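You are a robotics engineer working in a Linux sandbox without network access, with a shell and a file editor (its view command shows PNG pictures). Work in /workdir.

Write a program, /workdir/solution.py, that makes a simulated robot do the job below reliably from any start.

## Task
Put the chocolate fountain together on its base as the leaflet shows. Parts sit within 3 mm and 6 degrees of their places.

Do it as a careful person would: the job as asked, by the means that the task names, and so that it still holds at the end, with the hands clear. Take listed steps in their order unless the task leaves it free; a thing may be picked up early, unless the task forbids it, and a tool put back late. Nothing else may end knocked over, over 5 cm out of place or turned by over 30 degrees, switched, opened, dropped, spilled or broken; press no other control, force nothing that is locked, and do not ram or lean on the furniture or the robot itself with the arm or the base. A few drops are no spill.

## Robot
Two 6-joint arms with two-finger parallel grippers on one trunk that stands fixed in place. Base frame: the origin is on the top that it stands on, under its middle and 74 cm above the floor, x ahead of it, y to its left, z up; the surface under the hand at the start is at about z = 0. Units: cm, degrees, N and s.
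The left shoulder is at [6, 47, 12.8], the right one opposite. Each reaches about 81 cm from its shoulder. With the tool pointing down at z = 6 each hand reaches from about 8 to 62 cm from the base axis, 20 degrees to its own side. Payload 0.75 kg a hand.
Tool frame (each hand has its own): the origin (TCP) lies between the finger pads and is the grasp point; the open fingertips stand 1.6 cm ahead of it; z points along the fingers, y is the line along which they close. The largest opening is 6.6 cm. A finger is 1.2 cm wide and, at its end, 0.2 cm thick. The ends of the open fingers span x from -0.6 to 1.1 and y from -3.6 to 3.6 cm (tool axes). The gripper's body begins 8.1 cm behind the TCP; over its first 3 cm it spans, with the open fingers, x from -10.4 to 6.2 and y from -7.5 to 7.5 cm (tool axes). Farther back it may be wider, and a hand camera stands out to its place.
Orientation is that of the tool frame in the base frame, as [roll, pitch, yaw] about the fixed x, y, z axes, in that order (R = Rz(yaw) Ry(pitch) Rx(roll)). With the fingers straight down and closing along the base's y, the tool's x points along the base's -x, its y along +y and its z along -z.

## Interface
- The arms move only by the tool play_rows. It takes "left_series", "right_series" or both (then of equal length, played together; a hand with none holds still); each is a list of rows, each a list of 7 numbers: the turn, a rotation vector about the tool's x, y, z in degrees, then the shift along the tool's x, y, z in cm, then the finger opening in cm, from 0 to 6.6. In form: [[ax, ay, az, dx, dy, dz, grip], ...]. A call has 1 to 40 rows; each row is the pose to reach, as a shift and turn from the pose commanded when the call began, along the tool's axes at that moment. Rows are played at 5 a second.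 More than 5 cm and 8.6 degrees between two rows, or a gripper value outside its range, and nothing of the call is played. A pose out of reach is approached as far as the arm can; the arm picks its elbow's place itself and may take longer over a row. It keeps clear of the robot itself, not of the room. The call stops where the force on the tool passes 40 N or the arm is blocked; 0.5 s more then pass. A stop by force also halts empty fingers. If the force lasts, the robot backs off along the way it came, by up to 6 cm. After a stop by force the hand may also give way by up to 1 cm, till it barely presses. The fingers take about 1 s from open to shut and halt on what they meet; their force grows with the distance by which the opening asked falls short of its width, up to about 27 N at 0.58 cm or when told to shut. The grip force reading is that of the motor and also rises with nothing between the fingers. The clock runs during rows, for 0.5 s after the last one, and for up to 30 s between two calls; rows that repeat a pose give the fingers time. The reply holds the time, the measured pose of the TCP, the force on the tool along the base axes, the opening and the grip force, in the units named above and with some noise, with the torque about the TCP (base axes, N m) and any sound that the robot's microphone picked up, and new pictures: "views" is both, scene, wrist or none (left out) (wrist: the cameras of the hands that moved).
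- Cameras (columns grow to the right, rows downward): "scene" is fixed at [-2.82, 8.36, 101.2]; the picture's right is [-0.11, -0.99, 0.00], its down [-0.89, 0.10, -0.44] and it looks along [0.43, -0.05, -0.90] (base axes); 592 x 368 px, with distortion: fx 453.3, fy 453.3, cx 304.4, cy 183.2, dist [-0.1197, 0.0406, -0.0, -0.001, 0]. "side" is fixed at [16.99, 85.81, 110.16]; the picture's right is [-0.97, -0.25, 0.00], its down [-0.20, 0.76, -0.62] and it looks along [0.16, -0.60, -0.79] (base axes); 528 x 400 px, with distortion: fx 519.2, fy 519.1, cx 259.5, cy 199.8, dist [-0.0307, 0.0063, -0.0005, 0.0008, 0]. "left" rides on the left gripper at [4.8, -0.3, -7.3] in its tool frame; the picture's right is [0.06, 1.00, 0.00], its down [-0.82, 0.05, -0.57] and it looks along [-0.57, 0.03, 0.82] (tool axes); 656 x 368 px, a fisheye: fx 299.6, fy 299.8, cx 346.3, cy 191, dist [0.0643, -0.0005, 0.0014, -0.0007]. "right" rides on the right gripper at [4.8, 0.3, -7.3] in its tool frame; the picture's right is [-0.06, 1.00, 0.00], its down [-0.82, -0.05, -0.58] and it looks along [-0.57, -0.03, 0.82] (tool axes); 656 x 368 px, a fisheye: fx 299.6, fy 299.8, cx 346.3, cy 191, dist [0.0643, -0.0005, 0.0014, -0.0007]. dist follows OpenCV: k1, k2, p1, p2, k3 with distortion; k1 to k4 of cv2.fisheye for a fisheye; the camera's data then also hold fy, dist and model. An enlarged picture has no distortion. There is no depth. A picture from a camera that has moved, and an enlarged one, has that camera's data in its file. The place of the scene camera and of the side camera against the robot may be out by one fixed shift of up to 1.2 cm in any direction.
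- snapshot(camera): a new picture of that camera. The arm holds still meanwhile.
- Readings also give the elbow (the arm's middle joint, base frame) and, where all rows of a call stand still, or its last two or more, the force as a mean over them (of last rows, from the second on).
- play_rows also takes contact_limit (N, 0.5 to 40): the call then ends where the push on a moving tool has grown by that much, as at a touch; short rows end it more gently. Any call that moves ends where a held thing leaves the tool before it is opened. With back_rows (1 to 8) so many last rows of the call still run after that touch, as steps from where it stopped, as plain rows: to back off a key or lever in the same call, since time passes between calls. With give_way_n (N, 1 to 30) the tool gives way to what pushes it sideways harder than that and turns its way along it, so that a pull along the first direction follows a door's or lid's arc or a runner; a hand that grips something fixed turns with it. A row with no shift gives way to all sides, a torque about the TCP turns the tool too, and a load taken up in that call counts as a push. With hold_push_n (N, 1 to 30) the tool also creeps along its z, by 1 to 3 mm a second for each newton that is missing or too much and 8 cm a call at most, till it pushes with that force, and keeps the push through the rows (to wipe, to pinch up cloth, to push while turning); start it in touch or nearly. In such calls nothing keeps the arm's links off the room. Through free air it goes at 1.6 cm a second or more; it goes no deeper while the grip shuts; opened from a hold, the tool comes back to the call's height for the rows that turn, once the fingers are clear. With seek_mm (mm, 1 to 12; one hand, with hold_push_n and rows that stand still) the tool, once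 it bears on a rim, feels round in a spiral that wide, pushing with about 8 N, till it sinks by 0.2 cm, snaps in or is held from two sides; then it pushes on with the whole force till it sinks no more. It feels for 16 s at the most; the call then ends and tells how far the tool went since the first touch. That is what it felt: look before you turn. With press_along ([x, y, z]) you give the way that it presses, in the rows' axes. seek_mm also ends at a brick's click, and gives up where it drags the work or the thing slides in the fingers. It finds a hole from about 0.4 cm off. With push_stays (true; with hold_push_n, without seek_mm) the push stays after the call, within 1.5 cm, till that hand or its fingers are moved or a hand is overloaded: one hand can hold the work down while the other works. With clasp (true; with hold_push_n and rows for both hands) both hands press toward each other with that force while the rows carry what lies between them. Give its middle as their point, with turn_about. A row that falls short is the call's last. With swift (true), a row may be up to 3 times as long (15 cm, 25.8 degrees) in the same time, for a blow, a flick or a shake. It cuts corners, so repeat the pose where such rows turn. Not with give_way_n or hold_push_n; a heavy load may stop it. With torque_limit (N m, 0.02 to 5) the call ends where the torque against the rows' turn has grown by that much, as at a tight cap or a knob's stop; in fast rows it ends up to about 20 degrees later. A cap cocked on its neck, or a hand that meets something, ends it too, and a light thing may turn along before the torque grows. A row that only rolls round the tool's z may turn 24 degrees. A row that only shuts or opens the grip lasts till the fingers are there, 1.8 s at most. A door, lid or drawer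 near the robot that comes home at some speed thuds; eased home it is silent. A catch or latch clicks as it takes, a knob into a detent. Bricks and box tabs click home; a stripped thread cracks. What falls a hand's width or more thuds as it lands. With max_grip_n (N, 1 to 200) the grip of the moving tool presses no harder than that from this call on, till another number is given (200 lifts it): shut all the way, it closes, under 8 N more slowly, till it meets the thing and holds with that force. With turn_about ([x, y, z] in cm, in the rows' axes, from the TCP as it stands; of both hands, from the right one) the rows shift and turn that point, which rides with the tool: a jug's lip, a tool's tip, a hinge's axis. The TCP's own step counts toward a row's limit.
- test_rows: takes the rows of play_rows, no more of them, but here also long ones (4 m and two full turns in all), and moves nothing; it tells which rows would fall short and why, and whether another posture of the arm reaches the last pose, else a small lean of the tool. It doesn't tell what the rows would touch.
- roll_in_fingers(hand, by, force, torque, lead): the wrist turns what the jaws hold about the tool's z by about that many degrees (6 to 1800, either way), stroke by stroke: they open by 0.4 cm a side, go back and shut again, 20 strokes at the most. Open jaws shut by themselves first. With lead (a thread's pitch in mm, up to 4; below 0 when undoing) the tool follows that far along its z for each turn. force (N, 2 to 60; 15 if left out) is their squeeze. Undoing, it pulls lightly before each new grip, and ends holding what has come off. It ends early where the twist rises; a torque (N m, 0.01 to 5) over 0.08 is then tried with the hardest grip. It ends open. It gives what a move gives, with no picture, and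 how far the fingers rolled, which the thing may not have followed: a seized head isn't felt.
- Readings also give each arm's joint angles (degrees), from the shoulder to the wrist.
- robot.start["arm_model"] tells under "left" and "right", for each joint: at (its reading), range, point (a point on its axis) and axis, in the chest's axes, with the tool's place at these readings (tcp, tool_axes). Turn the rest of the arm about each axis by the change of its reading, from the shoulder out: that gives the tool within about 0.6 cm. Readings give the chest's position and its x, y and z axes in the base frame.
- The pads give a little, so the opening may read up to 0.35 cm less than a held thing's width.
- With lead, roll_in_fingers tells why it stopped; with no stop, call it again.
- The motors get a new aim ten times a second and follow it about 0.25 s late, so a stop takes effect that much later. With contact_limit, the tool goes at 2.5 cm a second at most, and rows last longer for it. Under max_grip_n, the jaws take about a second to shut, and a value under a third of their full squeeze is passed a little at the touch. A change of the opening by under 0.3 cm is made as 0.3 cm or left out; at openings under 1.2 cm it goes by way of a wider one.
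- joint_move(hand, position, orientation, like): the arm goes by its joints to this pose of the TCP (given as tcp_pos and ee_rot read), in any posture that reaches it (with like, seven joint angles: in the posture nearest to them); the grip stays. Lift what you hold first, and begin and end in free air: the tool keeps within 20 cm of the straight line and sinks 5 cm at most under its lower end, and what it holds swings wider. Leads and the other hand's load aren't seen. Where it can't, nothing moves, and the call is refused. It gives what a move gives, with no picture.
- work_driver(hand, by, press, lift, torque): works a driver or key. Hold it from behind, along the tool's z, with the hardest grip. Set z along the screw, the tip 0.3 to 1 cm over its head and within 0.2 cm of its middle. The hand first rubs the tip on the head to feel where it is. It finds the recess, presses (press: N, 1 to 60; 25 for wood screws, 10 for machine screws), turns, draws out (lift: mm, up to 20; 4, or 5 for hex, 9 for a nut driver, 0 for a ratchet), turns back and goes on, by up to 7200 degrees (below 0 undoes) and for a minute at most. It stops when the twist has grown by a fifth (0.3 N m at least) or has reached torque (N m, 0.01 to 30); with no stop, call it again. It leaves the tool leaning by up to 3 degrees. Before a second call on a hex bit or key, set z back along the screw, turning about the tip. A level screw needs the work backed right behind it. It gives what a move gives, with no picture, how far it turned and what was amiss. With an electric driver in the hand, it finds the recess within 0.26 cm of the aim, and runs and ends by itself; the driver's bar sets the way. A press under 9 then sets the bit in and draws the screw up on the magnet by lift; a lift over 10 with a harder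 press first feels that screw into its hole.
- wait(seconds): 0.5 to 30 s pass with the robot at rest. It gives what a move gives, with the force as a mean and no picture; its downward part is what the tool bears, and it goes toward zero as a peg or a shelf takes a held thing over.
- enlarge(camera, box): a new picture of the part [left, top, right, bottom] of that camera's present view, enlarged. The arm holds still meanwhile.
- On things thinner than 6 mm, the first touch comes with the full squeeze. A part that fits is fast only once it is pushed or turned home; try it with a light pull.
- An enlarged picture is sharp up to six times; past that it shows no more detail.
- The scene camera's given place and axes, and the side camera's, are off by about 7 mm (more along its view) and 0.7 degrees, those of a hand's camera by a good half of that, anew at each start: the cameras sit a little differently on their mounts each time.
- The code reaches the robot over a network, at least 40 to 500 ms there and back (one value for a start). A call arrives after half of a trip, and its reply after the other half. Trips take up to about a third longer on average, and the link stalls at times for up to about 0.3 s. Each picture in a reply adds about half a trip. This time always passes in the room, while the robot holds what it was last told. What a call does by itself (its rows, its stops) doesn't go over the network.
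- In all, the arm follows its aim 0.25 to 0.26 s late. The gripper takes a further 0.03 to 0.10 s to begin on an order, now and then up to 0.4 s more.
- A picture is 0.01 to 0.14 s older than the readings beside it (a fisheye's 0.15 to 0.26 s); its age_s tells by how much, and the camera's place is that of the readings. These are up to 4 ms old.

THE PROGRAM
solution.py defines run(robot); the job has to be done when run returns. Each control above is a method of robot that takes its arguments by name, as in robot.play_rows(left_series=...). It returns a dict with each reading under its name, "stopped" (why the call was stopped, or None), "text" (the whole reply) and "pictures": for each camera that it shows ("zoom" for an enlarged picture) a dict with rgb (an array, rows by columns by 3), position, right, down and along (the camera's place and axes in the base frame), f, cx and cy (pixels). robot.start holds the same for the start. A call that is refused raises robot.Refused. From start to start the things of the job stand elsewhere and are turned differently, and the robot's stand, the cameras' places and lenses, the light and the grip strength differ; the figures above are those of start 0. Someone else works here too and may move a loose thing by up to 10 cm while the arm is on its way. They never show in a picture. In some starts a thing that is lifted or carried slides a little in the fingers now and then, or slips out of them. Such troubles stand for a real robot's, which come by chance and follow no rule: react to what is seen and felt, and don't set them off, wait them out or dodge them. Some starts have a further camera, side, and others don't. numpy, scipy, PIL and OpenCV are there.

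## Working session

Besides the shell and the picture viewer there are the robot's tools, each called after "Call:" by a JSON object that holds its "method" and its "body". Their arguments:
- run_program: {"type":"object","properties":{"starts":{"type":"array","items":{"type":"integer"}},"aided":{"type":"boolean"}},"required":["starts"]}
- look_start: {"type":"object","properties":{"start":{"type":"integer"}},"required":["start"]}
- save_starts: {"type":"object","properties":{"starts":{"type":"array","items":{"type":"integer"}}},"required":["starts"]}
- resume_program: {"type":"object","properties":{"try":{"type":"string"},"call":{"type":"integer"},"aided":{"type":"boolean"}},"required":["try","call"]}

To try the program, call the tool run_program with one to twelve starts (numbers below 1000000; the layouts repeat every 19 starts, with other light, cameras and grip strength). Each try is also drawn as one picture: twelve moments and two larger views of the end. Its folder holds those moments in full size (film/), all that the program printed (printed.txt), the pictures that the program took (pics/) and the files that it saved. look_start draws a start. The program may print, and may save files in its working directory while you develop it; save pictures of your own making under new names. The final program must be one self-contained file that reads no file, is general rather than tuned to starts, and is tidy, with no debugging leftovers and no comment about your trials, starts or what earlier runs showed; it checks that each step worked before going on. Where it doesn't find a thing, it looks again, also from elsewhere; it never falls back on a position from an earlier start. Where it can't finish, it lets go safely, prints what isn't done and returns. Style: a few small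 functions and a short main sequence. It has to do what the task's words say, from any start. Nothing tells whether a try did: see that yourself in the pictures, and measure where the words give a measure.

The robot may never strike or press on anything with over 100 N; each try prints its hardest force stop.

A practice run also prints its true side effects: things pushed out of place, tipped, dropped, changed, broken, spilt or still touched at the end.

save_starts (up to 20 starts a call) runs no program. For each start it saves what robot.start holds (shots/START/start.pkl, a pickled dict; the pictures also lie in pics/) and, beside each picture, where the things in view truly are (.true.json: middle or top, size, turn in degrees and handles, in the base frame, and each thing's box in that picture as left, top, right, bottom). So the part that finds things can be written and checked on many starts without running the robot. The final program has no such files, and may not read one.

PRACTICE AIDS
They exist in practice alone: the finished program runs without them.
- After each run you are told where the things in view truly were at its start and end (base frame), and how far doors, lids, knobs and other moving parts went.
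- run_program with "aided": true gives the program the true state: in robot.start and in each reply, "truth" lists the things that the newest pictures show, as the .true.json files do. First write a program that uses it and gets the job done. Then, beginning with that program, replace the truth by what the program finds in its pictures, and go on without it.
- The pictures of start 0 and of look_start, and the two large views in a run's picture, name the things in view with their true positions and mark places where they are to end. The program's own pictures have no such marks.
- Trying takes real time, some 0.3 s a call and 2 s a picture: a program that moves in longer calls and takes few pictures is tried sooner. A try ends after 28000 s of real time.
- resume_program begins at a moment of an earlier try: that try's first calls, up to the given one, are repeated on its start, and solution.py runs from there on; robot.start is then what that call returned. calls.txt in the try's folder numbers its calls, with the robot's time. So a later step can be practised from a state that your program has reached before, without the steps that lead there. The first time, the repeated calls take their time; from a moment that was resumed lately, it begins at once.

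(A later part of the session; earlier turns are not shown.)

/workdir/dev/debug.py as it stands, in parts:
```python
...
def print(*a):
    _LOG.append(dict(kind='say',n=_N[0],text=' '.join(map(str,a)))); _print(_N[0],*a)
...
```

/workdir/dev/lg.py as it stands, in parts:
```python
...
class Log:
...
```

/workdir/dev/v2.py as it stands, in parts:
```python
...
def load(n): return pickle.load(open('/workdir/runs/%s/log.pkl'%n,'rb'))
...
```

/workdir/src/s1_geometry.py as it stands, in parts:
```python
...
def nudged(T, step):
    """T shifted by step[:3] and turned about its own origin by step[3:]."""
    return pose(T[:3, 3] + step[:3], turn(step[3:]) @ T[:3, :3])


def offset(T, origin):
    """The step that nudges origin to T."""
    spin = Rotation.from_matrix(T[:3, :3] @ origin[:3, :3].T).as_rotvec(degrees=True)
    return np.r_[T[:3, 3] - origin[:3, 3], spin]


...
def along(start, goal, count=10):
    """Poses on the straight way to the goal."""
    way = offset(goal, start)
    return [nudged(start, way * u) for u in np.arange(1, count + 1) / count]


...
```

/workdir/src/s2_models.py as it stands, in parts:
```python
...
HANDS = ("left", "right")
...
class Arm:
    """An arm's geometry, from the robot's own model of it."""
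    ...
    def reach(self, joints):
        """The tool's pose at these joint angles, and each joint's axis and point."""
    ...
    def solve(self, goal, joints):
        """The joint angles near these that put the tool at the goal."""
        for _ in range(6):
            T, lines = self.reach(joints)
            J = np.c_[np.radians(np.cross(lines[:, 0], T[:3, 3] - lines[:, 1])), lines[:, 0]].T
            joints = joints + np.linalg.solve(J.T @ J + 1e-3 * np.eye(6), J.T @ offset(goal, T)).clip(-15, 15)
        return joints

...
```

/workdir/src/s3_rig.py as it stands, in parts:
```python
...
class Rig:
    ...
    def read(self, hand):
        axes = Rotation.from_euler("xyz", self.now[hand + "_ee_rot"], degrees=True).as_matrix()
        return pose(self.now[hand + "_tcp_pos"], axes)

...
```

```bash
cd /workdir && cp -r src src_009 && cd dev && python3 lg.py 009_start1 525 582 see,say | cut -c1-170; echo; python3 lg.py 009_start4 485 535 see,say | cut -c1-170
```

```text
529  see right guide  ok (0.50) 0.50 n251  m3   d[-0.01 0.27 -0.10][-0.0 0.3 -0.0] err[-0.68 -0.35 0.13] tilt 0.5/1
529  see right tube   ok (0.27) 0.48 n162  m1   d[0.00 -0.08 0.06][0.1 0.1 0.0] err[-0.70 -0.42 0.12] tilt 0.1/0
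529  see right base   NO  0.00 n0    m0   d[0.00 0.00 0.00][0.0 0.0 0.0] err[-0.60 -0.28 0.14] tilt 0.3/0
530  see left  guide  ok  0.77 n212  m1   d[0.02 -0.02 -0.06][0.1 -0.1 -0.0] err[-0.68 -0.34 0.12] tilt 0.4/1
530  see left  tube   ok (0.58) 0.51 n90   m2   d[-0.01 0.10 0.11][-0.1 -0.1 -0.0] err[-0.70 -0.42 0.12] tilt 0.1/0
530  see left  base   ok  0.93 n75   m1   d[-0.02 0.01 0.10][-0.0 -0.0 0.0] err[-0.60 -0.28 0.14] tilt 0.3/0
534  see right guide  ok (0.51) 0.51 n249  m1   d[-0.01 0.19 -0.08][0.1 0.2 0.0] err[-0.69 -0.31 0.06] tilt 0.1/0
534  see right tube   ok (0.47) 0.45 n179  m1   d[0.00 -0.10 0.07][0.1 0.1 0.0] err[-0.70 -0.42 0.12] tilt 0.1/0
534  see right base   NO  0.00 n0    m0   d[0.00 0.00 0.00][0.0 0.0 0.0] err[-0.60 -0.28 0.14] tilt 0.3/0
535  see left  guide  ok  0.76 n210  m2   d[0.04 -0.08 -0.06][0.0 -0.2 -0.0] err[-0.69 -0.33 0.16] tilt 0.1/0
535  see left  tube   ok (0.37) 0.49 n94   m2   d[-0.02 0.08 0.12][-0.1 -0.0 -0.0] err[-0.70 -0.42 0.12] tilt 0.1/0
535  see left  base   ok  0.94 n76   m1   d[-0.03 0.02 0.12][-0.0 -0.0 0.0] err[-0.60 -0.28 0.15] tilt 0.3/0
542  see right guide  ok  0.70 n183  m1   d[-0.01 0.19 -0.09][-0.0 0.0 -0.0] err[-0.63 -0.29 0.01] tilt 0.4/1
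542  see right tube   ok (0.36) 0.43 n119  m3   d[0.01 -0.11 0.10][-0.2 0.2 0.0] err[-0.70 -0.32 0.12] tilt 0.1/0
542  see right base   NO  0.00 n0    m0   d[0.00 0.00 0.00][0.0 0.0 0.0] err[-0.60 -0.28 0.15] tilt 0.3/0
543  see left  guide  ok  0.86 n190  m4   d[-0.02 -0.11 -0.05][0.1 -0.1 0.0] err[-0.64 -0.36 0.14] tilt 0.4/0
543  see left  tube   ok (0.45) 0.47 n61   m1   d[-0.01 0.08 0.08][-0.1 0.0 -0.0] err[-0.70 -0.32 0.12] tilt 0.1/0
543  see left  base   ok  0.93 n76   m1   d[-0.01 0.05 0.10][0.0 -0.0 -0.0] err[-0.60 -0.28 0.15] tilt 0.3/0
547  see right guide  ok  0.72 n184  m2   d[0.00 0.24 -0.08][0.6 0.2 0.1] err[-0.65 -0.31 0.08] tilt 0.1/0
547  see right tube   NO (0.33) 0.39 n109  m4   d[-0.01 -0.24 0.17][0.2 0.2 0.0] err[-0.70 -0.42 0.12] tilt 0.1/0
547  see right base   NO  0.00 n0    m0   d[0.00 0.00 0.00][0.0 0.0 0.0] err[-0.60 -0.28 0.15] tilt 0.3/0
548  see left  guide  ok  0.83 n196  m1   d[0.04 -0.07 -0.02][0.0 -0.0 -0.0] err[-0.65 -0.34 0.09] tilt 0.1/0
548  see left  tube   JOLT(0.47) 0.50 n188  m3   d[-0.09 0.09 1.24][0.2 0.3 0.0] err[-0.70 -0.36 1.33] tilt 0.2/0
548  see left  base   ok  0.93 n76   m1   d[-0.01 0.04 0.09][0.0 -0.0 -0.0] err[-0.60 -0.28 0.15] tilt 0.3/0
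552  see right guide  ok (0.59) 0.65 n67   m2   d[-0.05 0.30 -0.11][-0.0 0.2 0.0] err[-0.67 -0.28 0.04] tilt 0.0/0
552  see right tube   ok (0.44) 0.45 n254  m1   d[0.04 -0.04 0.00][0.3 -0.1 0.0] err[-0.68 -0.39 1.30] tilt 0.3/0
553  see left  guide  ok  0.85 n163  m3   d[-0.03 -0.23 -0.03][0.2 -0.1 -0.1] err[-0.67 -0.44 0.12] tilt 0.2/0
553  see left  tube   ok (0.54) 0.55 n179  m1   d[-0.02 0.04 0.12][-0.1 -0.1 -0.0] err[-0.68 -0.39 1.31] tilt 0.2/0
553 >>> The guide is not on its seat yet.
556  see scene crown  ok  0.83 n231  m0   d[0.01 -0.02 -0.05][0.0 0.0 0.0] err[-0.74 -0.29 0.06] tilt 0.0/0
557  see scene base   ok  0.98 n307  m1   d[-0.12 0.18 0.66][0.0 0.0 0.0] err[-0.60 -0.28 0.15] tilt 0.3/0
559  see left  guide  ok  0.76 n132  m1   d[0.02 0.01 -0.14][0.1 0.1 -0.0] err[-0.68 -0.42 0.11] tilt 0.2/0
561  see left  guide  ok  0.80 n167  m0   d[0.03 0.01 -0.07][0.0 0.0 -0.0] err[-0.68 -0.42 0.11] tilt 0.2/0
563  see left  guide  ok  0.88 n206  m0   d[0.02 0.03 -0.03][0.1 -0.0 0.0] err[-0.67 -0.41 0.11] tilt 0.2/0
571  see left  guide  ok  0.80 n155  m1   d[-0.00 -0.08 0.01][0.1 -0.0 0.0] err[-0.67 -0.39 0.12] tilt 0.2/0
573  see right base   ok (0.64) 0.64 n360  m1   d[0.03 -0.16 0.18][0.1 0.0 -0.0] err[-0.60 -0.28 0.16] tilt 0.3/0
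574  see right guide  ok (0.63) 0.59 n68   m2   d[0.00 0.27 -0.12][0.1 -0.0 0.1] err[-0.66 -0.33 0.13] tilt 0.3/0
574  see right tube   ok (0.34) 0.47 n52   m0   d[0.00 0.00 0.01][-0.1 0.0 -0.0] err[-0.69 -0.28 1.32] tilt 0.2/0
574  see right base   NO  0.00 n0    m0   d[0.00 0.00 0.00][0.0 0.0 0.0] err[-0.60 -0.28 0.16] tilt 0.3/0
575  see left  guide  ok  0.82 n180  m0   d[0.01 -0.01 -0.00][0.0 -0.0 0.0] err[-0.67 -0.34 0.13] tilt 0.3/0
575  see left  tube   ok (0.44) 0.43 n178  m2   d[0.04 -0.03 0.07][0.1 -0.4 -0.1] err[-0.70 -0.28 1.33] tilt 0.2/0
575  see left  base   ok  0.79 n80   m4   d[-0.09 0.13 0.07][0.1 0.0 0.0] err[-0.60 -0.28 0.16] tilt 0.3/0
579  see right guide  ok  0.77 n103  m2   d[-0.05 0.39 -0.11][0.2 0.2 0.0] err[-0.70 -0.25 0.12] tilt 0.2/0
579  see right tube   ok (0.40) 0.38 n245  m1   d[0.01 -0.11 0.09][0.2 -0.1 0.0] err[-0.68 -0.32 1.34] tilt 0.2/0
580  see left  guide  ok  0.76 n136  m1   d[0.02 -0.09 -0.09][0.0 0.0 -0.1] err[-0.71 -0.28 0.13] tilt 0.2/0
580  see left  tube   ok (0.53) 0.51 n173  m2   d[-0.07 0.08 0.09][0.0 -0.2 0.0] err[-0.69 -0.32 1.35] tilt 0.3/0
580 >>> The guide is not on its seat yet.

488  see right crown  ok (0.65) 0.65 n541  m0   d[0.02 0.07 -0.08][0.2 0.0 0.0] err[-0.46 -0.03 -0.13] tilt 0.9/1
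488  see right tube   ok (0.43) 0.48 n79   m1   d[0.01 -0.14 0.12][0.2 -0.0 0.0] err[-0.48 -0.07 -0.05] tilt 0.3/0
488  see right base   NO  0.00 n0    m0   d[0.00 0.00 0.00][0.0 0.0 0.0] err[-0.45 -0.09 -0.04] tilt 0.1/0
489  see left  crown  ok (0.66) 0.67 n539  m0   d[0.02 -0.01 0.05][-0.2 0.0 0.0] err[-0.46 -0.03 -0.14] tilt 0.9/1
489  see left  tube   ok (0.45) 0.51 n43   m1   d[-0.01 0.11 -0.00][0.0 0.0 0.0] err[-0.48 -0.06 -0.05] tilt 0.3/0
489  see left  base   ok  0.90 n87   m1   d[-0.04 0.09 0.06][0.1 0.0 -0.0] err[-0.44 -0.08 -0.05] tilt 0.1/0
493  see right crown  ok (0.62) 0.65 n555  m2   d[-0.08 0.10 0.03][0.3 -0.0 -0.0] err[-0.44 -0.03 -0.06] tilt 1.3/1
493  see right tube   ok (0.39) 0.56 n83   m2   d[0.00 -0.17 0.15][0.2 -0.0 0.0] err[-0.48 -0.07 -0.05] tilt 0.3/0
493  see right base   NO  0.00 n0    m0   d[0.00 0.00 0.00][0.0 0.0 0.0] err[-0.44 -0.09 -0.05] tilt 0.1/0
494  see left  crown  ok  0.69 n572  m2   d[-0.00 -0.05 -0.05][-0.3 -0.1 0.0] err[-0.45 -0.04 -0.07] tilt 1.2/1
494  see left  tube   ok (0.42) 0.52 n34   m3   d[-0.04 0.07 0.18][-0.0 0.0 0.0] err[-0.48 -0.07 -0.05] tilt 0.3/0
494  see left  base   ok  0.88 n83   m1   d[-0.05 0.08 0.06][0.0 0.0 0.0] err[-0.44 -0.09 -0.05] tilt 0.1/0
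496  see right crown  ok (0.61) 0.60 n556  m1   d[0.02 0.06 -0.11][0.2 0.1 0.0] err[-0.47 -0.12 -0.16] tilt 1.0/1
496  see right tube   ok (0.49) 0.63 n44   m2   d[0.00 -0.16 0.14][0.2 -0.0 0.0] err[-0.48 -0.07 -0.05] tilt 0.3/0
496  see right base   NO  0.00 n0    m0   d[0.00 0.00 0.00][0.0 0.0 0.0] err[-0.44 -0.09 -0.05] tilt 0.1/0
497  see left  crown  ok (0.64) 0.65 n518  m1   d[0.00 -0.00 0.00][-0.3 -0.1 0.0] err[-0.48 -0.11 -0.17] tilt 0.9/1
497  see left  tube   JOLT(0.00) 0.64 n34   m2   d[0.02 0.04 0.92][-2.1 -1.3 -0.0] err[-0.62 0.22 0.85] tilt 2.2/0
497  see left  base   ok  0.89 n82   m1   d[-0.03 0.08 0.02][0.0 0.1 0.0] err[-0.44 -0.09 -0.05] tilt 0.1/0
505  see right crown  ok (0.56) 0.57 n548  m7   d[-0.05 0.16 -0.01][2.0 1.0 0.0] err[-0.42 -0.05 -0.15] tilt 1.0/1
505  see right tube   NO (0.16) 0.25 n43   m2   d[-0.04 -0.07 -0.04][0.2 -0.1 0.3] err[-0.50 0.08 0.86] tilt 2.3/1
505  see right base   NO  0.00 n0    m0   d[0.00 0.00 0.00][0.0 0.0 0.0] err[-0.44 -0.09 -0.05] tilt 0.1/0
506  see left  crown  ok (0.61) 0.60 n486  m1   d[-0.02 -0.01 -0.01][0.2 0.1 -0.0] err[-0.42 -0.07 -0.14] tilt 1.0/1
506  see left  tube   JOLT(0.22) 0.54 n138  m0   d[-0.07 0.06 0.25][1.2 0.8 -0.0] err[-0.47 -0.03 1.11] tilt 0.9/1
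506  see left  base   ok  0.89 n63   m1   d[-0.03 0.08 0.03][0.1 0.0 0.0] err[-0.44 -0.09 -0.05] tilt 0.1/0
510  see right crown  ok (0.60) 0.59 n575  m0   d[-0.01 0.07 -0.05][1.0 0.5 0.1] err[-0.44 -0.04 -0.18] tilt 0.3/0
510  see right tube   ok (0.72) 0.59 n35   m3   d[-0.02 0.05 -0.16][-0.3 0.5 -0.0] err[-0.45 0.00 1.07] tilt 1.1/0
511  see left  crown  ok  0.82 n289  m1   d[0.01 -0.06 0.05][-0.3 -0.2 -0.0] err[-0.44 -0.06 -0.16] tilt 0.2/0
511  see left  tube   ok (0.00) 0.48 n182  m3   d[-0.01 0.02 0.03][0.7 0.0 -0.2] err[-0.45 -0.00 1.09] tilt 0.7/0
511 >>> The crown is not on its seat yet.
514  see scene base   ok  0.98 n294  m1   d[0.17 -0.10 0.60][0.0 0.0 -0.0] err[-0.45 -0.08 -0.04] tilt 0.1/0
516  see left  crown  ok (0.67) 0.67 n289  m1   d[-0.01 -0.04 0.02][0.0 -0.2 -0.1] err[-0.45 -0.04 -0.16] tilt 0.2/0
518  see left  crown  ok  0.71 n301  m2   d[-0.08 -0.01 -0.01][-0.1 -0.0 -0.0] err[-0.45 -0.04 -0.16] tilt 0.1/0
520  see left  crown  ok (0.64) 0.64 n286  m0   d[-0.02 -0.05 0.01][-0.1 -0.1 -0.0] err[-0.45 -0.04 -0.16] tilt 0.1/0
524  see left  crown  ok (0.48) 0.48 n510  m2   d[0.11 0.03 -0.00][-0.3 0.1 -0.0] err[-0.45 -0.11 -0.16] tilt 0.2/0
526  see right base   ok  0.81 n261  m1   d[-0.01 -0.22 0.13][-0.0 0.0 0.0] err[-0.45 -0.08 -0.04] tilt 0.1/0
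527  see right crown  ok (0.64) 0.59 n364  m2   d[-0.04 0.21 -0.05][0.3 -0.0 0.0] err[-0.48 0.04 -0.12] tilt 0.2/0
527  see right tube   ok (0.64) 0.41 n98   m0   d[-0.01 -0.02 0.04][-0.0 0.1 -0.0] err[-0.47 -0.09 1.10] tilt 0.7/0
527  see right base   NO  0.00 n0    m0   d[0.00 0.00 0.00][0.0 0.0 0.0] err[-0.45 -0.08 -0.04] tilt 0.1/0
528  see left  crown  ok (0.48) 0.48 n526  m1   d[0.01 -0.02 -0.02][-0.2 0.1 -0.0] err[-0.48 0.04 -0.13] tilt 0.2/0
528  see left  tube   ok (0.50) 0.43 n131  m1   d[-0.01 0.09 0.00][0.4 0.1 -0.0] err[-0.46 -0.07 1.11] tilt 0.5/0
528  see left  base   ok  0.75 n42   m2   d[-0.00 0.11 -0.00][0.1 0.0 -0.0] err[-0.45 -0.08 -0.04] tilt 0.1/0
532  see right crown  ok (0.62) 0.62 n606  m0   d[0.07 0.04 -0.07][0.4 0.0 0.0] err[-0.42 -0.07 -0.12] tilt 0.3/0
532  see right tube   ok (0.42) 0.40 n133  m2   d[0.03 -0.05 0.03][0.2 0.2 0.0] err[-0.45 -0.11 1.11] tilt 0.5/0
533  see left  crown  ok  0.68 n289  m2   d[-0.10 -0.00 0.03][-0.2 -0.0 -0.0] err[-0.44 -0.06 -0.12] tilt 0.2/0
533  see left  tube   ok (0.47) 0.45 n202  m1   d[-0.04 0.09 0.08][0.3 0.0 0.0] err[-0.45 -0.10 1.12] tilt 0.4/0
533 >>> The crown is not on its seat yet.
```

```bash
cd /workdir/dev && python3 lg.py 009_start0 378 412 call,say,match | cut -c1-190; echo; python3 lg.py 009_start1 320 350 call,say,match | cut -c1-190
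```

```text
379 R mount/pick/travel/move r2  c[0.12 0.55 2.05] p[41.99 -22.62 11.14] F[1 -0 -2] g6.19  
381 R mount/pick/move        r6  c[4.86 -1.27 -4.25] p[46.53 -23.83 7.48] F[-2 -2 0] g6.19  
383 R mount/pick/move        r5  c[2.41 -0.63 -1.86] p[48.76 -24.57 5.49] F[-2 -2 -0] g6.19  
384 R mount/pick/settle/move r3  c[0.84 -0.23 -0.65] p[49.62 -24.75 4.78] F[-2 -2 2] g6.19  
385 R mount/pick/settle/move r2  c[-0.33 0.18 0.63] p[49.60 -24.50 4.85] F[1 2 -1] g6.19  
386 R mount/pick/settle/move r2  c[-0.52 -0.31 -0.45] p[49.16 -24.72 4.28] F[4 1 -2] g6.19  
387 R mount/pick/settle/move r2  c[0.07 -0.05 0.29] p[49.13 -24.76 4.35] F[3 2 -2] g6.19  
388 R mount/pick/settle/move r3  c[0.58 0.60 0.85] p[49.59 -24.42 4.98] F[-0 1 -2] g6.19  
389 R mount/pick/set_grip    r2  c[0.00 0.00 0.00] p[49.78 -24.40 5.47] F[0 0 -1] g0.72  stopped in row 2 (right hand): the held thing left the tool;
389 >>> Trouble with the small: it slipped out of the fingers.
390 R mount/recover/set_grip r2  c[0.00 0.00 0.00] p[49.80 -24.40 5.52] F[0 -0 0] g6.11  
391 R mount/recover/move     r6  c[-5.64 1.22 4.35] p[44.57 -23.01 9.74] F[4 2 -1] g6.11  
392 R stock/park/travel/move r12 c[-6.89 -36.62 17.94] p[25.72 -57.44 28.17] F[-1 0 -2] g6.11  
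397 R mount/pick/travel/move r15 c[21.98 28.78 -18.86] p[39.41 -22.20 9.38] F[-2 -3 2] g6.11  
399 R mount/pick/travel/move r2  c[0.56 0.70 2.59] p[40.15 -21.56 11.18] F[0 -0 -2] g6.11  
401 R mount/pick/move        r6  c[4.72 -1.23 -4.31] p[44.47 -22.79 7.37] F[-2 -3 0] g6.11  
403 R mount/pick/move        r5  c[2.51 -0.31 -1.63] p[46.92 -23.05 5.65] F[-2 -1 1] g6.11  
404 R mount/pick/settle/move r3  c[0.40 -0.61 -1.08] p[47.46 -23.52 4.76] F[-2 -2 1] g6.11  
405 R mount/pick/settle/move r2  c[-0.36 -0.12 -0.27] p[47.33 -23.55 4.51] F[-0 -0 1] g6.11  
406 R mount/pick/set_grip    r2  c[0.00 0.00 0.00] p[47.32 -23.58 4.47] F[-0 -0 4] g3.87  
407 R mount/pick/move        r9  c[0.40 0.75 4.31] p[47.61 -23.35 7.51] F[0 0 -3] g3.87 sma[-22.47 -25.00 -2.34] t0.5 
409 L lace/watch/travel/move r25 c[-36.55 8.09 0.56] p[38.01 21.95 31.51] F[-4 1 -3] g6.59  
411 R ount/place/travel/move r17 c[-1.61 1.74 31.53] p[47.20 -23.63 40.33] F[-4 -3 -3] g3.87 sma[-23.05 -24.66 30.48] t2.4 
412 R ount/place/travel/move r19 c[-32.29 -1.34 -15.82] p[37.36 8.63 25.94] F[-3 -5 -1] g3.87 sma[0.10 0.03 16.20] t1.4 

321 R mount/pick/move        r4  c[2.43 0.77 -1.18] p[27.54 -26.16 5.19] F[-1 -1 1] g6.61  
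322 R mount/pick/settle/move r3  c[0.89 0.38 -0.41] p[28.38 -25.71 4.78] F[-2 -2 0] g6.61  
323 R mount/pick/settle/move r2  c[-0.20 -0.21 -0.25] p[28.37 -25.66 4.72] F[-0 -1 1] g6.61  
324 R mount/pick/settle/move r2  c[-0.03 -0.15 -0.04] p[28.26 -25.79 4.66] F[-0 -2 1] g6.61  
325 R mount/pick/set_grip    r2  c[0.00 0.00 0.00] p[28.37 -25.59 4.79] F[0 -1 1] g4.32  
326 R mount/pick/move        r8  c[0.15 0.62 4.03] p[28.32 -25.53 7.97] F[0 0 -2] g4.32 med[19.23 30.25 -1.89] t0.3 
328 L lace/watch/travel/move r31 c[-29.94 24.81 1.04] p[37.86 21.47 30.04] F[-3 1 -3] g6.58  
330 R ount/place/travel/move r16 c[-0.12 0.36 28.24] p[28.34 -25.56 16.47] F[1 -1 -1] g0.00 med[19.17 30.14 6.65] t0.3 stopped in row 6 (right hand): the held thing left the tool;
330 >>> Trouble with the medium: it slipped out of the fingers.
331 R mount/recover/set_grip r2  c[0.00 0.00 0.00] p[28.34 -25.49 16.47] F[-0 -0 -1] g6.55  
332 R mount/recover/move     r6  c[-5.08 -0.90 5.17] p[23.54 -26.77 21.24] F[0 0 -1] g6.55  
333 L stock/park/travel/move r31 c[-7.19 -36.75 8.80] p[25.58 56.82 27.69] F[-1 -1 -1] g6.58  
334 R stock/park/travel/move r13 c[-14.07 -27.37 8.08] p[26.06 -57.05 27.10] F[-1 1 -2] g6.55  
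```

```bash
cd /workdir/dev && cat j4.py; cat > j5.py <<'E'
from lg import *
def moves(run):
    g=Log(run); st=g.d['start']; arms={h:Arm(st,h) for h in HANDS}
    prev=dict(st); out={h:[] for h in HANDS}
    for e in g.L:
        if e['kind']!='call': continue
        if e['call']=='play_rows':
            h=[k for k in e['args'] if k.endswith('series')][0][:-7]; r=e['args'][h+'_series'][-1]; a=arms[h]
            q0=np.array(prev[h+'_joint angles'])[a.used]; q1=np.array(e[h+'_joint angles'])[a.used]
            T=a.reach(q0)[0]; G=T@nudged(np.eye(4),np.r_[r[3:6],r[:3]]); q=q0
            for S in along(T,G,1+int(abs(offset(G,T)).max()/8)): q=a.solve(S,q)
            out[h].append(dict(n=e['n'],cmd=q-q0,moved=q1-q0,q=q1,stack=e['stack'],stop=e['stopped'] or len(e['args'])>1,rows=len(e['args'][h+'_series']),lead=e['lead'][h],held=h in e['parent'].values(),F=e[h+'_wrist_force']))
        prev=e
    return out
if __name__=='__main__':
    np.set_printoptions(precision=2,suppress=True,linewidth=200)
    for m in moves(sys.argv[1])[sys.argv[2]]:
        if int(sys.argv[3])<=m['n']<=int(sys.argv[4]): print(m['n'],m['rows'],'cmd',m['cmd'],'mv',m['moved'],'lead0',m['lead']-m['cmd'])
E
python3 j5.py 009_start0 right 379 425
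```

```text
from lg import *
for run in sys.argv[1:]:
    g=Log(run); E=[]; Z=[]; prev=None; N=0
    for e in g.L:
        if e['kind']!='call' or e['call']!='play_rows': continue
        h=[k for k in e['args'] if k.endswith('series')][0][:-7]
        for n,p in e['parent'].items():
            if p==h and n in PARTS:
                R=np.linalg.inv(e['state'][PARTS[n].onto])@e['state'][n]; r=np.hypot(*R[:2,3])
                if r<1 and 'lower' in e['stack'] and R[2,3]>PARTS[n].gates[-1]: E.append(r)
                if r<1 and 'settle' in e['stack']: Z.append(r)
    print(run,'lower n%d med %.3f p90 %.3f max %.2f'%(len(E),np.median(E),np.percentile(E,90),max(E)),'settle n%d med %.3f p90 %.3f'%(len(Z),np.median(Z),np.percentile(Z,90)))
379 2 cmd [ 0.14 -2.17 -1.15  0.52  0.33  0.22] mv [ 0.2 -0.9 -1.3  0.7  0.4  0.2] lead0 [ 0.15  0.5   0.25 -0.1  -0.1   0.1 ]
381 6 cmd [-6.75  8.61 -2.32 -6.57 -7.09  3.57] mv [-6.8  7.2 -2.1 -6.4 -7.2  3.5] lead0 [ 0.09 -0.77  0.4  -0.28 -0.17  0.12]
383 5 cmd [-3.06  4.28 -1.97 -3.58 -2.81  2.11] mv [-3.1  4.2 -2.  -3.3 -2.7  1.4] lead0 [ 0.14  0.64  0.18 -0.45 -0.06  0.19]
384 3 cmd [-1.    1.56 -0.8  -1.38 -0.8   1.21] mv [-0.9  1.7 -1.2 -1.  -0.6  1.1] lead0 [ 0.18  0.72  0.21 -0.73 -0.16  0.9 ]
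385 2 cmd [ 0.38 -1.25  0.77 -0.33 -0.19  0.11] mv [ 0.3  0.   0.1 -0.5 -0.1  0.6] lead0 [ 0.09  0.58  0.61 -1.11 -0.37  1.01]
386 2 cmd [ 0.05 -0.17  0.75  1.29 -0.12 -1.12] mv [ 0.   0.   0.8  0.5 -0.4 -0.7] lead0 [ 0.17 -0.67  1.28 -0.94 -0.46  0.53]
387 2 cmd [ 0.02 -0.25  0.   -0.32  0.35  0.16] mv [ 0.  -0.2  0.1  0.   0.1  0.1] lead0 [ 0.22 -0.84  1.23 -0.15 -0.19  0.11]
388 3 cmd [ 0.03 -0.07 -1.38 -0.33  0.17  0.13] mv [ 0.   0.  -1.1  0.1  0.2 -0.3] lead0 [ 0.24 -0.9   1.13 -0.47  0.06  0.16]
389 2 cmd [-0. -0.  0. -0. -0.  0.] mv [-0.2 -0.5  0.  -0.4  0.   0. ] lead0 [ 0.27 -0.97  0.85 -0.9   0.04  0.6 ]
390 2 cmd [0. 0. 0. 0. 0. 0.] mv [ 0.   0.   0.  -0.2  0.   0.2] lead0 [-0. -0.  0. -0. -0.  0.]
391 6 cmd [ 7.26 -9.89  4.55  7.29  6.99 -3.96] mv [ 7.2 -9.   4.2  7.4  6.9 -4.1] lead0 [ 0.   0.   0.   0.2 -0.  -0.2]
392 12 cmd [ -76.36  -37.91   -9.99   66.29   51.29 -109.28] mv [ -78.6  -38.1  -10.    67.7   51.7 -111.3] lead0 [ 0.15 -0.5   0.25  0.1   0.1  -0.1 ]
397 15 cmd [ 86.1   35.3   13.04 -63.55 -45.69 112.14] mv [ 86.   35.4  14.3 -64.2 -45.9 112.8] lead0 [-0.15 -0.5  -0.25  0.1   0.1  -0.1 ]
399 2 cmd [-0.5  -2.27 -2.42  1.17  0.63 -1.54] mv [-0.4 -1.  -2.4  0.7  0.6 -1.1] lead0 [ 0.15  0.5   0.25 -0.1  -0.1   0.1 ]
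401 6 cmd [-6.9   8.13 -1.35 -6.94 -7.67  3.92] mv [-6.8  6.8 -1.5 -5.8 -7.4  3.1] lead0 [ 0.05 -0.77  0.23  0.37 -0.07 -0.34]
403 5 cmd [-3.11  3.99 -1.77 -4.06 -3.31  2.27] mv [-3.   4.1 -2.1 -4.  -3.1  1.9] lead0 [-0.05  0.56  0.38 -0.77 -0.35  0.48]
404 3 cmd [-0.99  1.35  0.3  -1.11 -0.99  0.96] mv [-1.1  1.3 -0.1 -1.2 -1.   0.9] lead0 [-0.16  0.45  0.71 -0.83 -0.56  0.84]
405 2 cmd [ 0.29  0.05  0.31  0.71  0.36 -0.33] mv [ 0.   0.2  0.   0.6  0.  -0.4] lead0 [-0.06  0.5   1.11 -0.74 -0.55  0.9 ]
406 2 cmd [-0. -0.  0.  0. -0. -0.] mv [0.1 0.1 0.  0.  0.2 0.1] lead0 [ 0.23  0.35  1.42 -0.64 -0.19  0.98]
407 9 cmd [-0.13 -4.56 -2.84  5.46  2.18 -7.63] mv [ 0.  -3.2 -2.3  5.3  2.1 -7.3] lead0 [ 0.13  0.25  1.42 -0.64 -0.39  0.88]
411 17 cmd [ -0.09  -9.48 -50.52  25.74  37.41 -53.3 ] mv [ -0.1 -10.6 -50.5  25.9  37.5 -53.3] lead0 [ 0.   -1.11  0.88 -0.48 -0.31  0.55]
412 19 cmd [ 15.24  19.82  -2.96  40.61 -35.95 -54.25] mv [ 15.2  19.8  -2.3  39.8 -36.  -54.1] lead0 [-0.01 -0.5  -0.25  0.1   0.1  -0.1 ]
413 4 cmd [-0.53 -1.91 -0.55  0.71  0.4  -0.08] mv [-0.3  0.1 -1.   0.9  0.7 -0.7] lead0 [ 0.15  0.5  -0.25  0.1  -0.1  -0.1 ]
414 2 cmd [ 0.27 -1.01  0.41 -0.19 -0.41  0.6 ] mv [ 0.  -1.2  0.   0.1 -0.2  0.6] lead0 [-0.08 -1.51  0.2  -0.09 -0.4   0.52]
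415 4 cmd [ 0.11  1.55  0.49 -0.19 -0.37 -0.21] mv [ 0.1  0.   0.4 -0.2 -0.4  0.1] lead0 [ 0.19 -1.32  0.62 -0.38 -0.6   0.52]
418 2 cmd [ 0.17  0.62 -1.18 -0.13  0.73  0.13] mv [ 0.1  0.5 -0.7  0.   0.5 -0.1] lead0 [ 0.2   0.23  0.7  -0.37 -0.58  0.21]
421 2 cmd [ 0.03 -1.18  1.97 -0.1  -1.7   0.19] mv [ 0.1  0.   1.2 -0.2 -1.3  0.1] lead0 [ 0.27  0.35  0.23 -0.5  -0.34  0.44]
422 3 cmd [-0.12 -0.55  2.29  0.65 -1.83  0.04] mv [ 0.   0.   2.2  0.5 -1.8  0. ] lead0 [ 0.2  -0.84  0.99 -0.4  -0.75  0.53]
423 3 cmd [ 0.03 -0.75  2.79 -0.55 -2.49  0.32] mv [ 0.  -0.3  2.2 -0.3 -1.8  0.5] lead0 [ 0.09 -1.39  1.08 -0.24 -0.78  0.57]
424 3 cmd [ 0.01 -0.43  2.29 -0.35 -2.37 -0.6 ] mv [ 0.  -0.5  2.5 -0.3 -2.9 -0.1] lead0 [ 0.12 -1.84  1.67 -0.49 -1.47  0.4 ]
425 2 cmd [-0.01  0.35  0.53 -0.06 -0.19 -0.02] mv [ 0.  -0.1  0.9  0.  -0.5 -0.7] lead0 [ 0.13 -1.77  1.46 -0.54 -0.94 -0.1 ]
```

```bash
cd /workdir/dev && cat > j6.py <<'E'
from j5 import *
from scipy.optimize import minimize
np.set_printoptions(precision=3,suppress=True,linewidth=200)
runs=[r.split('/')[-1] for r in glob.glob('/workdir/runs/009_*')+glob.glob('/workdir/runs/008_*')+glob.glob('/workdir/runs/007_*')]
D=[v for r in runs for v in moves(r).values()]
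pickle.dump(D,open('moves.pkl','wb'))
E
python3 j6.py; cat > j7.py <<'E'
import pickle,numpy as np
from scipy.optimize import minimize
np.set_printoptions(precision=3,suppress=True,linewidth=200)
D=pickle.load(open('moves.pkl','rb'))
def errs(j,w,mode,k=0,g=1,w2=None):
    E=[]
    for seq in D:
        lead=0
        for m in seq:
            c,v=m['cmd'][j],m['moved'][j]; big=abs(m['moved']).max()>8
            u=lead+c; p=g*np.sign(u)*max(abs(u)-w,0)
            if not m['stop'] and abs(m['cmd']).max()<4 and ('settle' in m['stack'] or 'lower' in m['stack']) and 'seat' not in m['stack']: E.append(v-p)
            lead=u-v
            if m['stop']: lead=0
            elif big: lead=w*np.clip(v/2,-1,1)
            elif mode=='B':
                a=k*np.clip(abs(v)/0.3,0,1); lead=(1-a)*lead+a*np.sign(v)*w
                lead=np.clip(lead,-w-w2,w+w2)
    return np.array(E)
W=[0.15,0.5,0.25,0.1,0.1,0.1]
for j in range(6):
    e=errs(j,W[j],'A'); s='j%d A rms %.3f'%(j,e.std())
    r=minimize(lambda p:np.mean(abs(errs(j,abs(p[0]),'B',p[1],p[2],abs(p[3])))**1.5),[W[j],0.8,1,0.1],method='Nelder-Mead',options=dict(maxfev=150))
    e=errs(j,abs(r.x[0]),'B',r.x[1],r.x[2],abs(r.x[3])); print(s,'B',r.x,'rms %.3f'%e.std(),'simple %.3f'%errs(j,abs(r.x[0]),'B',1,1,0).std(),len(e))
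E
python3 j7.py
```

```text
Traceback (most recent call last):
  File "/workdir/dev/j6.py", line 5, in <module>
    D=[v for r in runs for v in moves(r).values()]
                                ~~~~~^^^
  File "/workdir/dev/j5.py", line 3, in moves
    g=Log(run); st=g.d['start']; arms={h:Arm(st,h) for h in HANDS}
                   ~~~^^^^^^^^^
KeyError: 'start'
Traceback (most recent call last):
  File "/workdir/dev/j7.py", line 4, in <module>
    D=pickle.load(open('moves.pkl','rb'))
                  ~~~~^^^^^^^^^^^^^^^^^^
FileNotFoundError: [Errno 2] No such file or directory: 'moves.pkl'
```

```bash
cd /workdir/dev && sed -i "s/+glob.glob('\/workdir\/runs\/007_\*')//" j6.py && python3 j6.py; python3 j7.py
```

```text
j0 A rms 0.135 B [0.145 0.655 0.977 0.031] rms 0.085 simple 0.088 1343
j1 A rms 0.391 B [0.793 0.755 0.972 0.059] rms 0.143 simple 0.144 1343
j2 A rms 0.465 B [0.349 0.56  0.962 0.178] rms 0.243 simple 0.261 1343
j3 A rms 0.315 B [0.144 0.448 0.971 0.47 ] rms 0.232 simple 0.260 1343
j4 A rms 0.355 B [0.15  0.397 0.941 0.341] rms 0.235 simple 0.262 1343
j5 A rms 0.347 B [0.145 0.307 0.96  0.382] rms 0.262 simple 0.301 1343
```

```bash
cd /workdir/dev && cat > j8.py <<'E'
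exec(open('j7.py').read().split('W=[')[0])
for W,k in (([0.145,0.8,0.35,0.15,0.15,0.15],0.6),([0.145,0.8,0.35,0.15,0.15,0.15],0.8),([0.145,0.75,0.33,0.12,0.12,0.12],0.7),([0.145,0.7,0.3,0.1,0.1,0.1],0.7)):
    for w2 in (0.1,9): print(W,k,w2,np.array([errs(j,W[j],'B',k,1,w2).std() for j in range(6)]))
# per run shoulder band
for i,seq in enumerate(list(D)):
    D=[seq]; best=[min((np.mean(errs(j,w,'B',0.7,1,0.1)**2),w) for w in np.arange(0,1.3,0.05)) for j in range(3)]
    print(i,[(round(w,2),round(e**.5,2)) for e,w in best],len(errs(0,0,'A')))
E
python3 j8.py 2>&1 | grep -v Warn
```

```text
  return _methods._mean(a, axis=axis, dtype=dtype,
  ret = ret.dtype.type(ret / rcount)
[0.145, 0.8, 0.35, 0.15, 0.15, 0.15] 0.6 0.1 [0.087 0.144 0.245 0.242 0.243 0.277]
[0.145, 0.8, 0.35, 0.15, 0.15, 0.15] 0.6 9 [0.1   0.168 0.248 0.234 0.243 0.272]
[0.145, 0.8, 0.35, 0.15, 0.15, 0.15] 0.8 0.1 [0.088 0.145 0.249 0.245 0.248 0.284]
[0.145, 0.8, 0.35, 0.15, 0.15, 0.15] 0.8 9 [0.097 0.166 0.254 0.241 0.251 0.283]
[0.145, 0.75, 0.33, 0.12, 0.12, 0.12] 0.7 0.1 [0.087 0.146 0.246 0.244 0.246 0.278]
[0.145, 0.75, 0.33, 0.12, 0.12, 0.12] 0.7 9 [0.098 0.171 0.251 0.236 0.248 0.275]
[0.145, 0.7, 0.3, 0.1, 0.1, 0.1] 0.7 0.1 [0.087 0.155 0.248 0.246 0.249 0.279]
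[0.145, 0.7, 0.3, 0.1, 0.1, 0.1] 0.7 9 [0.098 0.181 0.254 0.238 0.251 0.276]
0 [(np.float64(0.15), np.float64(0.1)), (np.float64(0.75), np.float64(0.13)), (np.float64(0.4), np.float64(0.21))] 101
1 [(np.float64(0.1), np.float64(0.08)), (np.float64(0.85), np.float64(0.08)), (np.float64(0.45), np.float64(0.25))] 52
2 [(np.float64(0.2), np.float64(0.08)), (np.float64(0.65), np.float64(0.1)), (np.float64(0.4), np.float64(0.21))] 148
3 [(np.float64(0.1), np.float64(0.09)), (np.float64(0.85), np.float64(0.13)), (np.float64(0.3), np.float64(0.23))] 45
4 [(np.float64(0.15), np.float64(0.08)), (np.float64(0.75), np.float64(0.16)), (np.float64(0.35), np.float64(0.28))] 82
5 [(np.float64(0.1), np.float64(0.08)), (np.float64(0.95), np.float64(0.12)), (np.float64(0.3), np.float64(0.25))] 90
6 [(np.float64(0.15), np.float64(0.07)), (np.float64(0.75), np.float64(0.13)), (np.float64(0.35), np.float64(0.19))] 122
7 [(np.float64(0.15), np.float64(0.08)), (np.float64(0.85), np.float64(0.16)), (np.float64(0.4), np.float64(0.35))] 47
8 [(np.float64(0.2), np.float64(0.09)), (np.float64(0.7), np.float64(0.16)), (np.float64(0.3), np.float64(0.23))] 116
9 [(np.float64(0.1), np.float64(0.09)), (np.float64(0.8), np.float64(0.14)), (np.float64(0.3), np.float64(0.29))] 73
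10 [(np.float64(0.15), np.float64(0.07)), (np.float64(0.7), np.float64(0.1)), (np.float64(0.35), np.float64(0.22))] 107
11 [(np.float64(0.15), np.float64(0.06)), (np.float64(0.9), np.float64(0.14)), (np.float64(0.3), np.float64(0.26))] 39
12 [(np.float64(0.1), np.float64(0.11)), (np.float64(0.75), np.float64(0.19)), (np.float64(0.4), np.float64(0.22))] 21
13 [(np.float64(0.0), np.float64(nan)), (np.float64(0.0), np.float64(nan)), (np.float64(0.0), np.float64(nan))] 0
14 [(np.float64(0.15), np.float64(0.09)), (np.float64(0.65), np.float64(0.14)), (np.float64(0.3), np.float64(0.25))] 94
15 [(np.float64(0.1), np.float64(0.07)), (np.float64(0.75), np.float64(0.13)), (np.float64(0.3), np.float64(0.24))] 100
16 [(np.float64(0.0), np.float64(nan)), (np.float64(0.0), np.float64(nan)), (np.float64(0.0), np.float64(nan))] 0
17 [(np.float64(0.0), np.float64(nan)), (np.float64(0.0), np.float64(nan)), (np.float64(0.0), np.float64(nan))] 0
18 [(np.float64(0.15), np.float64(0.09)), (np.float64(0.9), np.float64(0.16)), (np.float64(0.35), np.float64(0.29))] 106
19 [(np.float64(0.0), np.float64(nan)), (np.float64(0.0), np.float64(nan)), (np.float64(0.0), np.float64(nan))] 0
```

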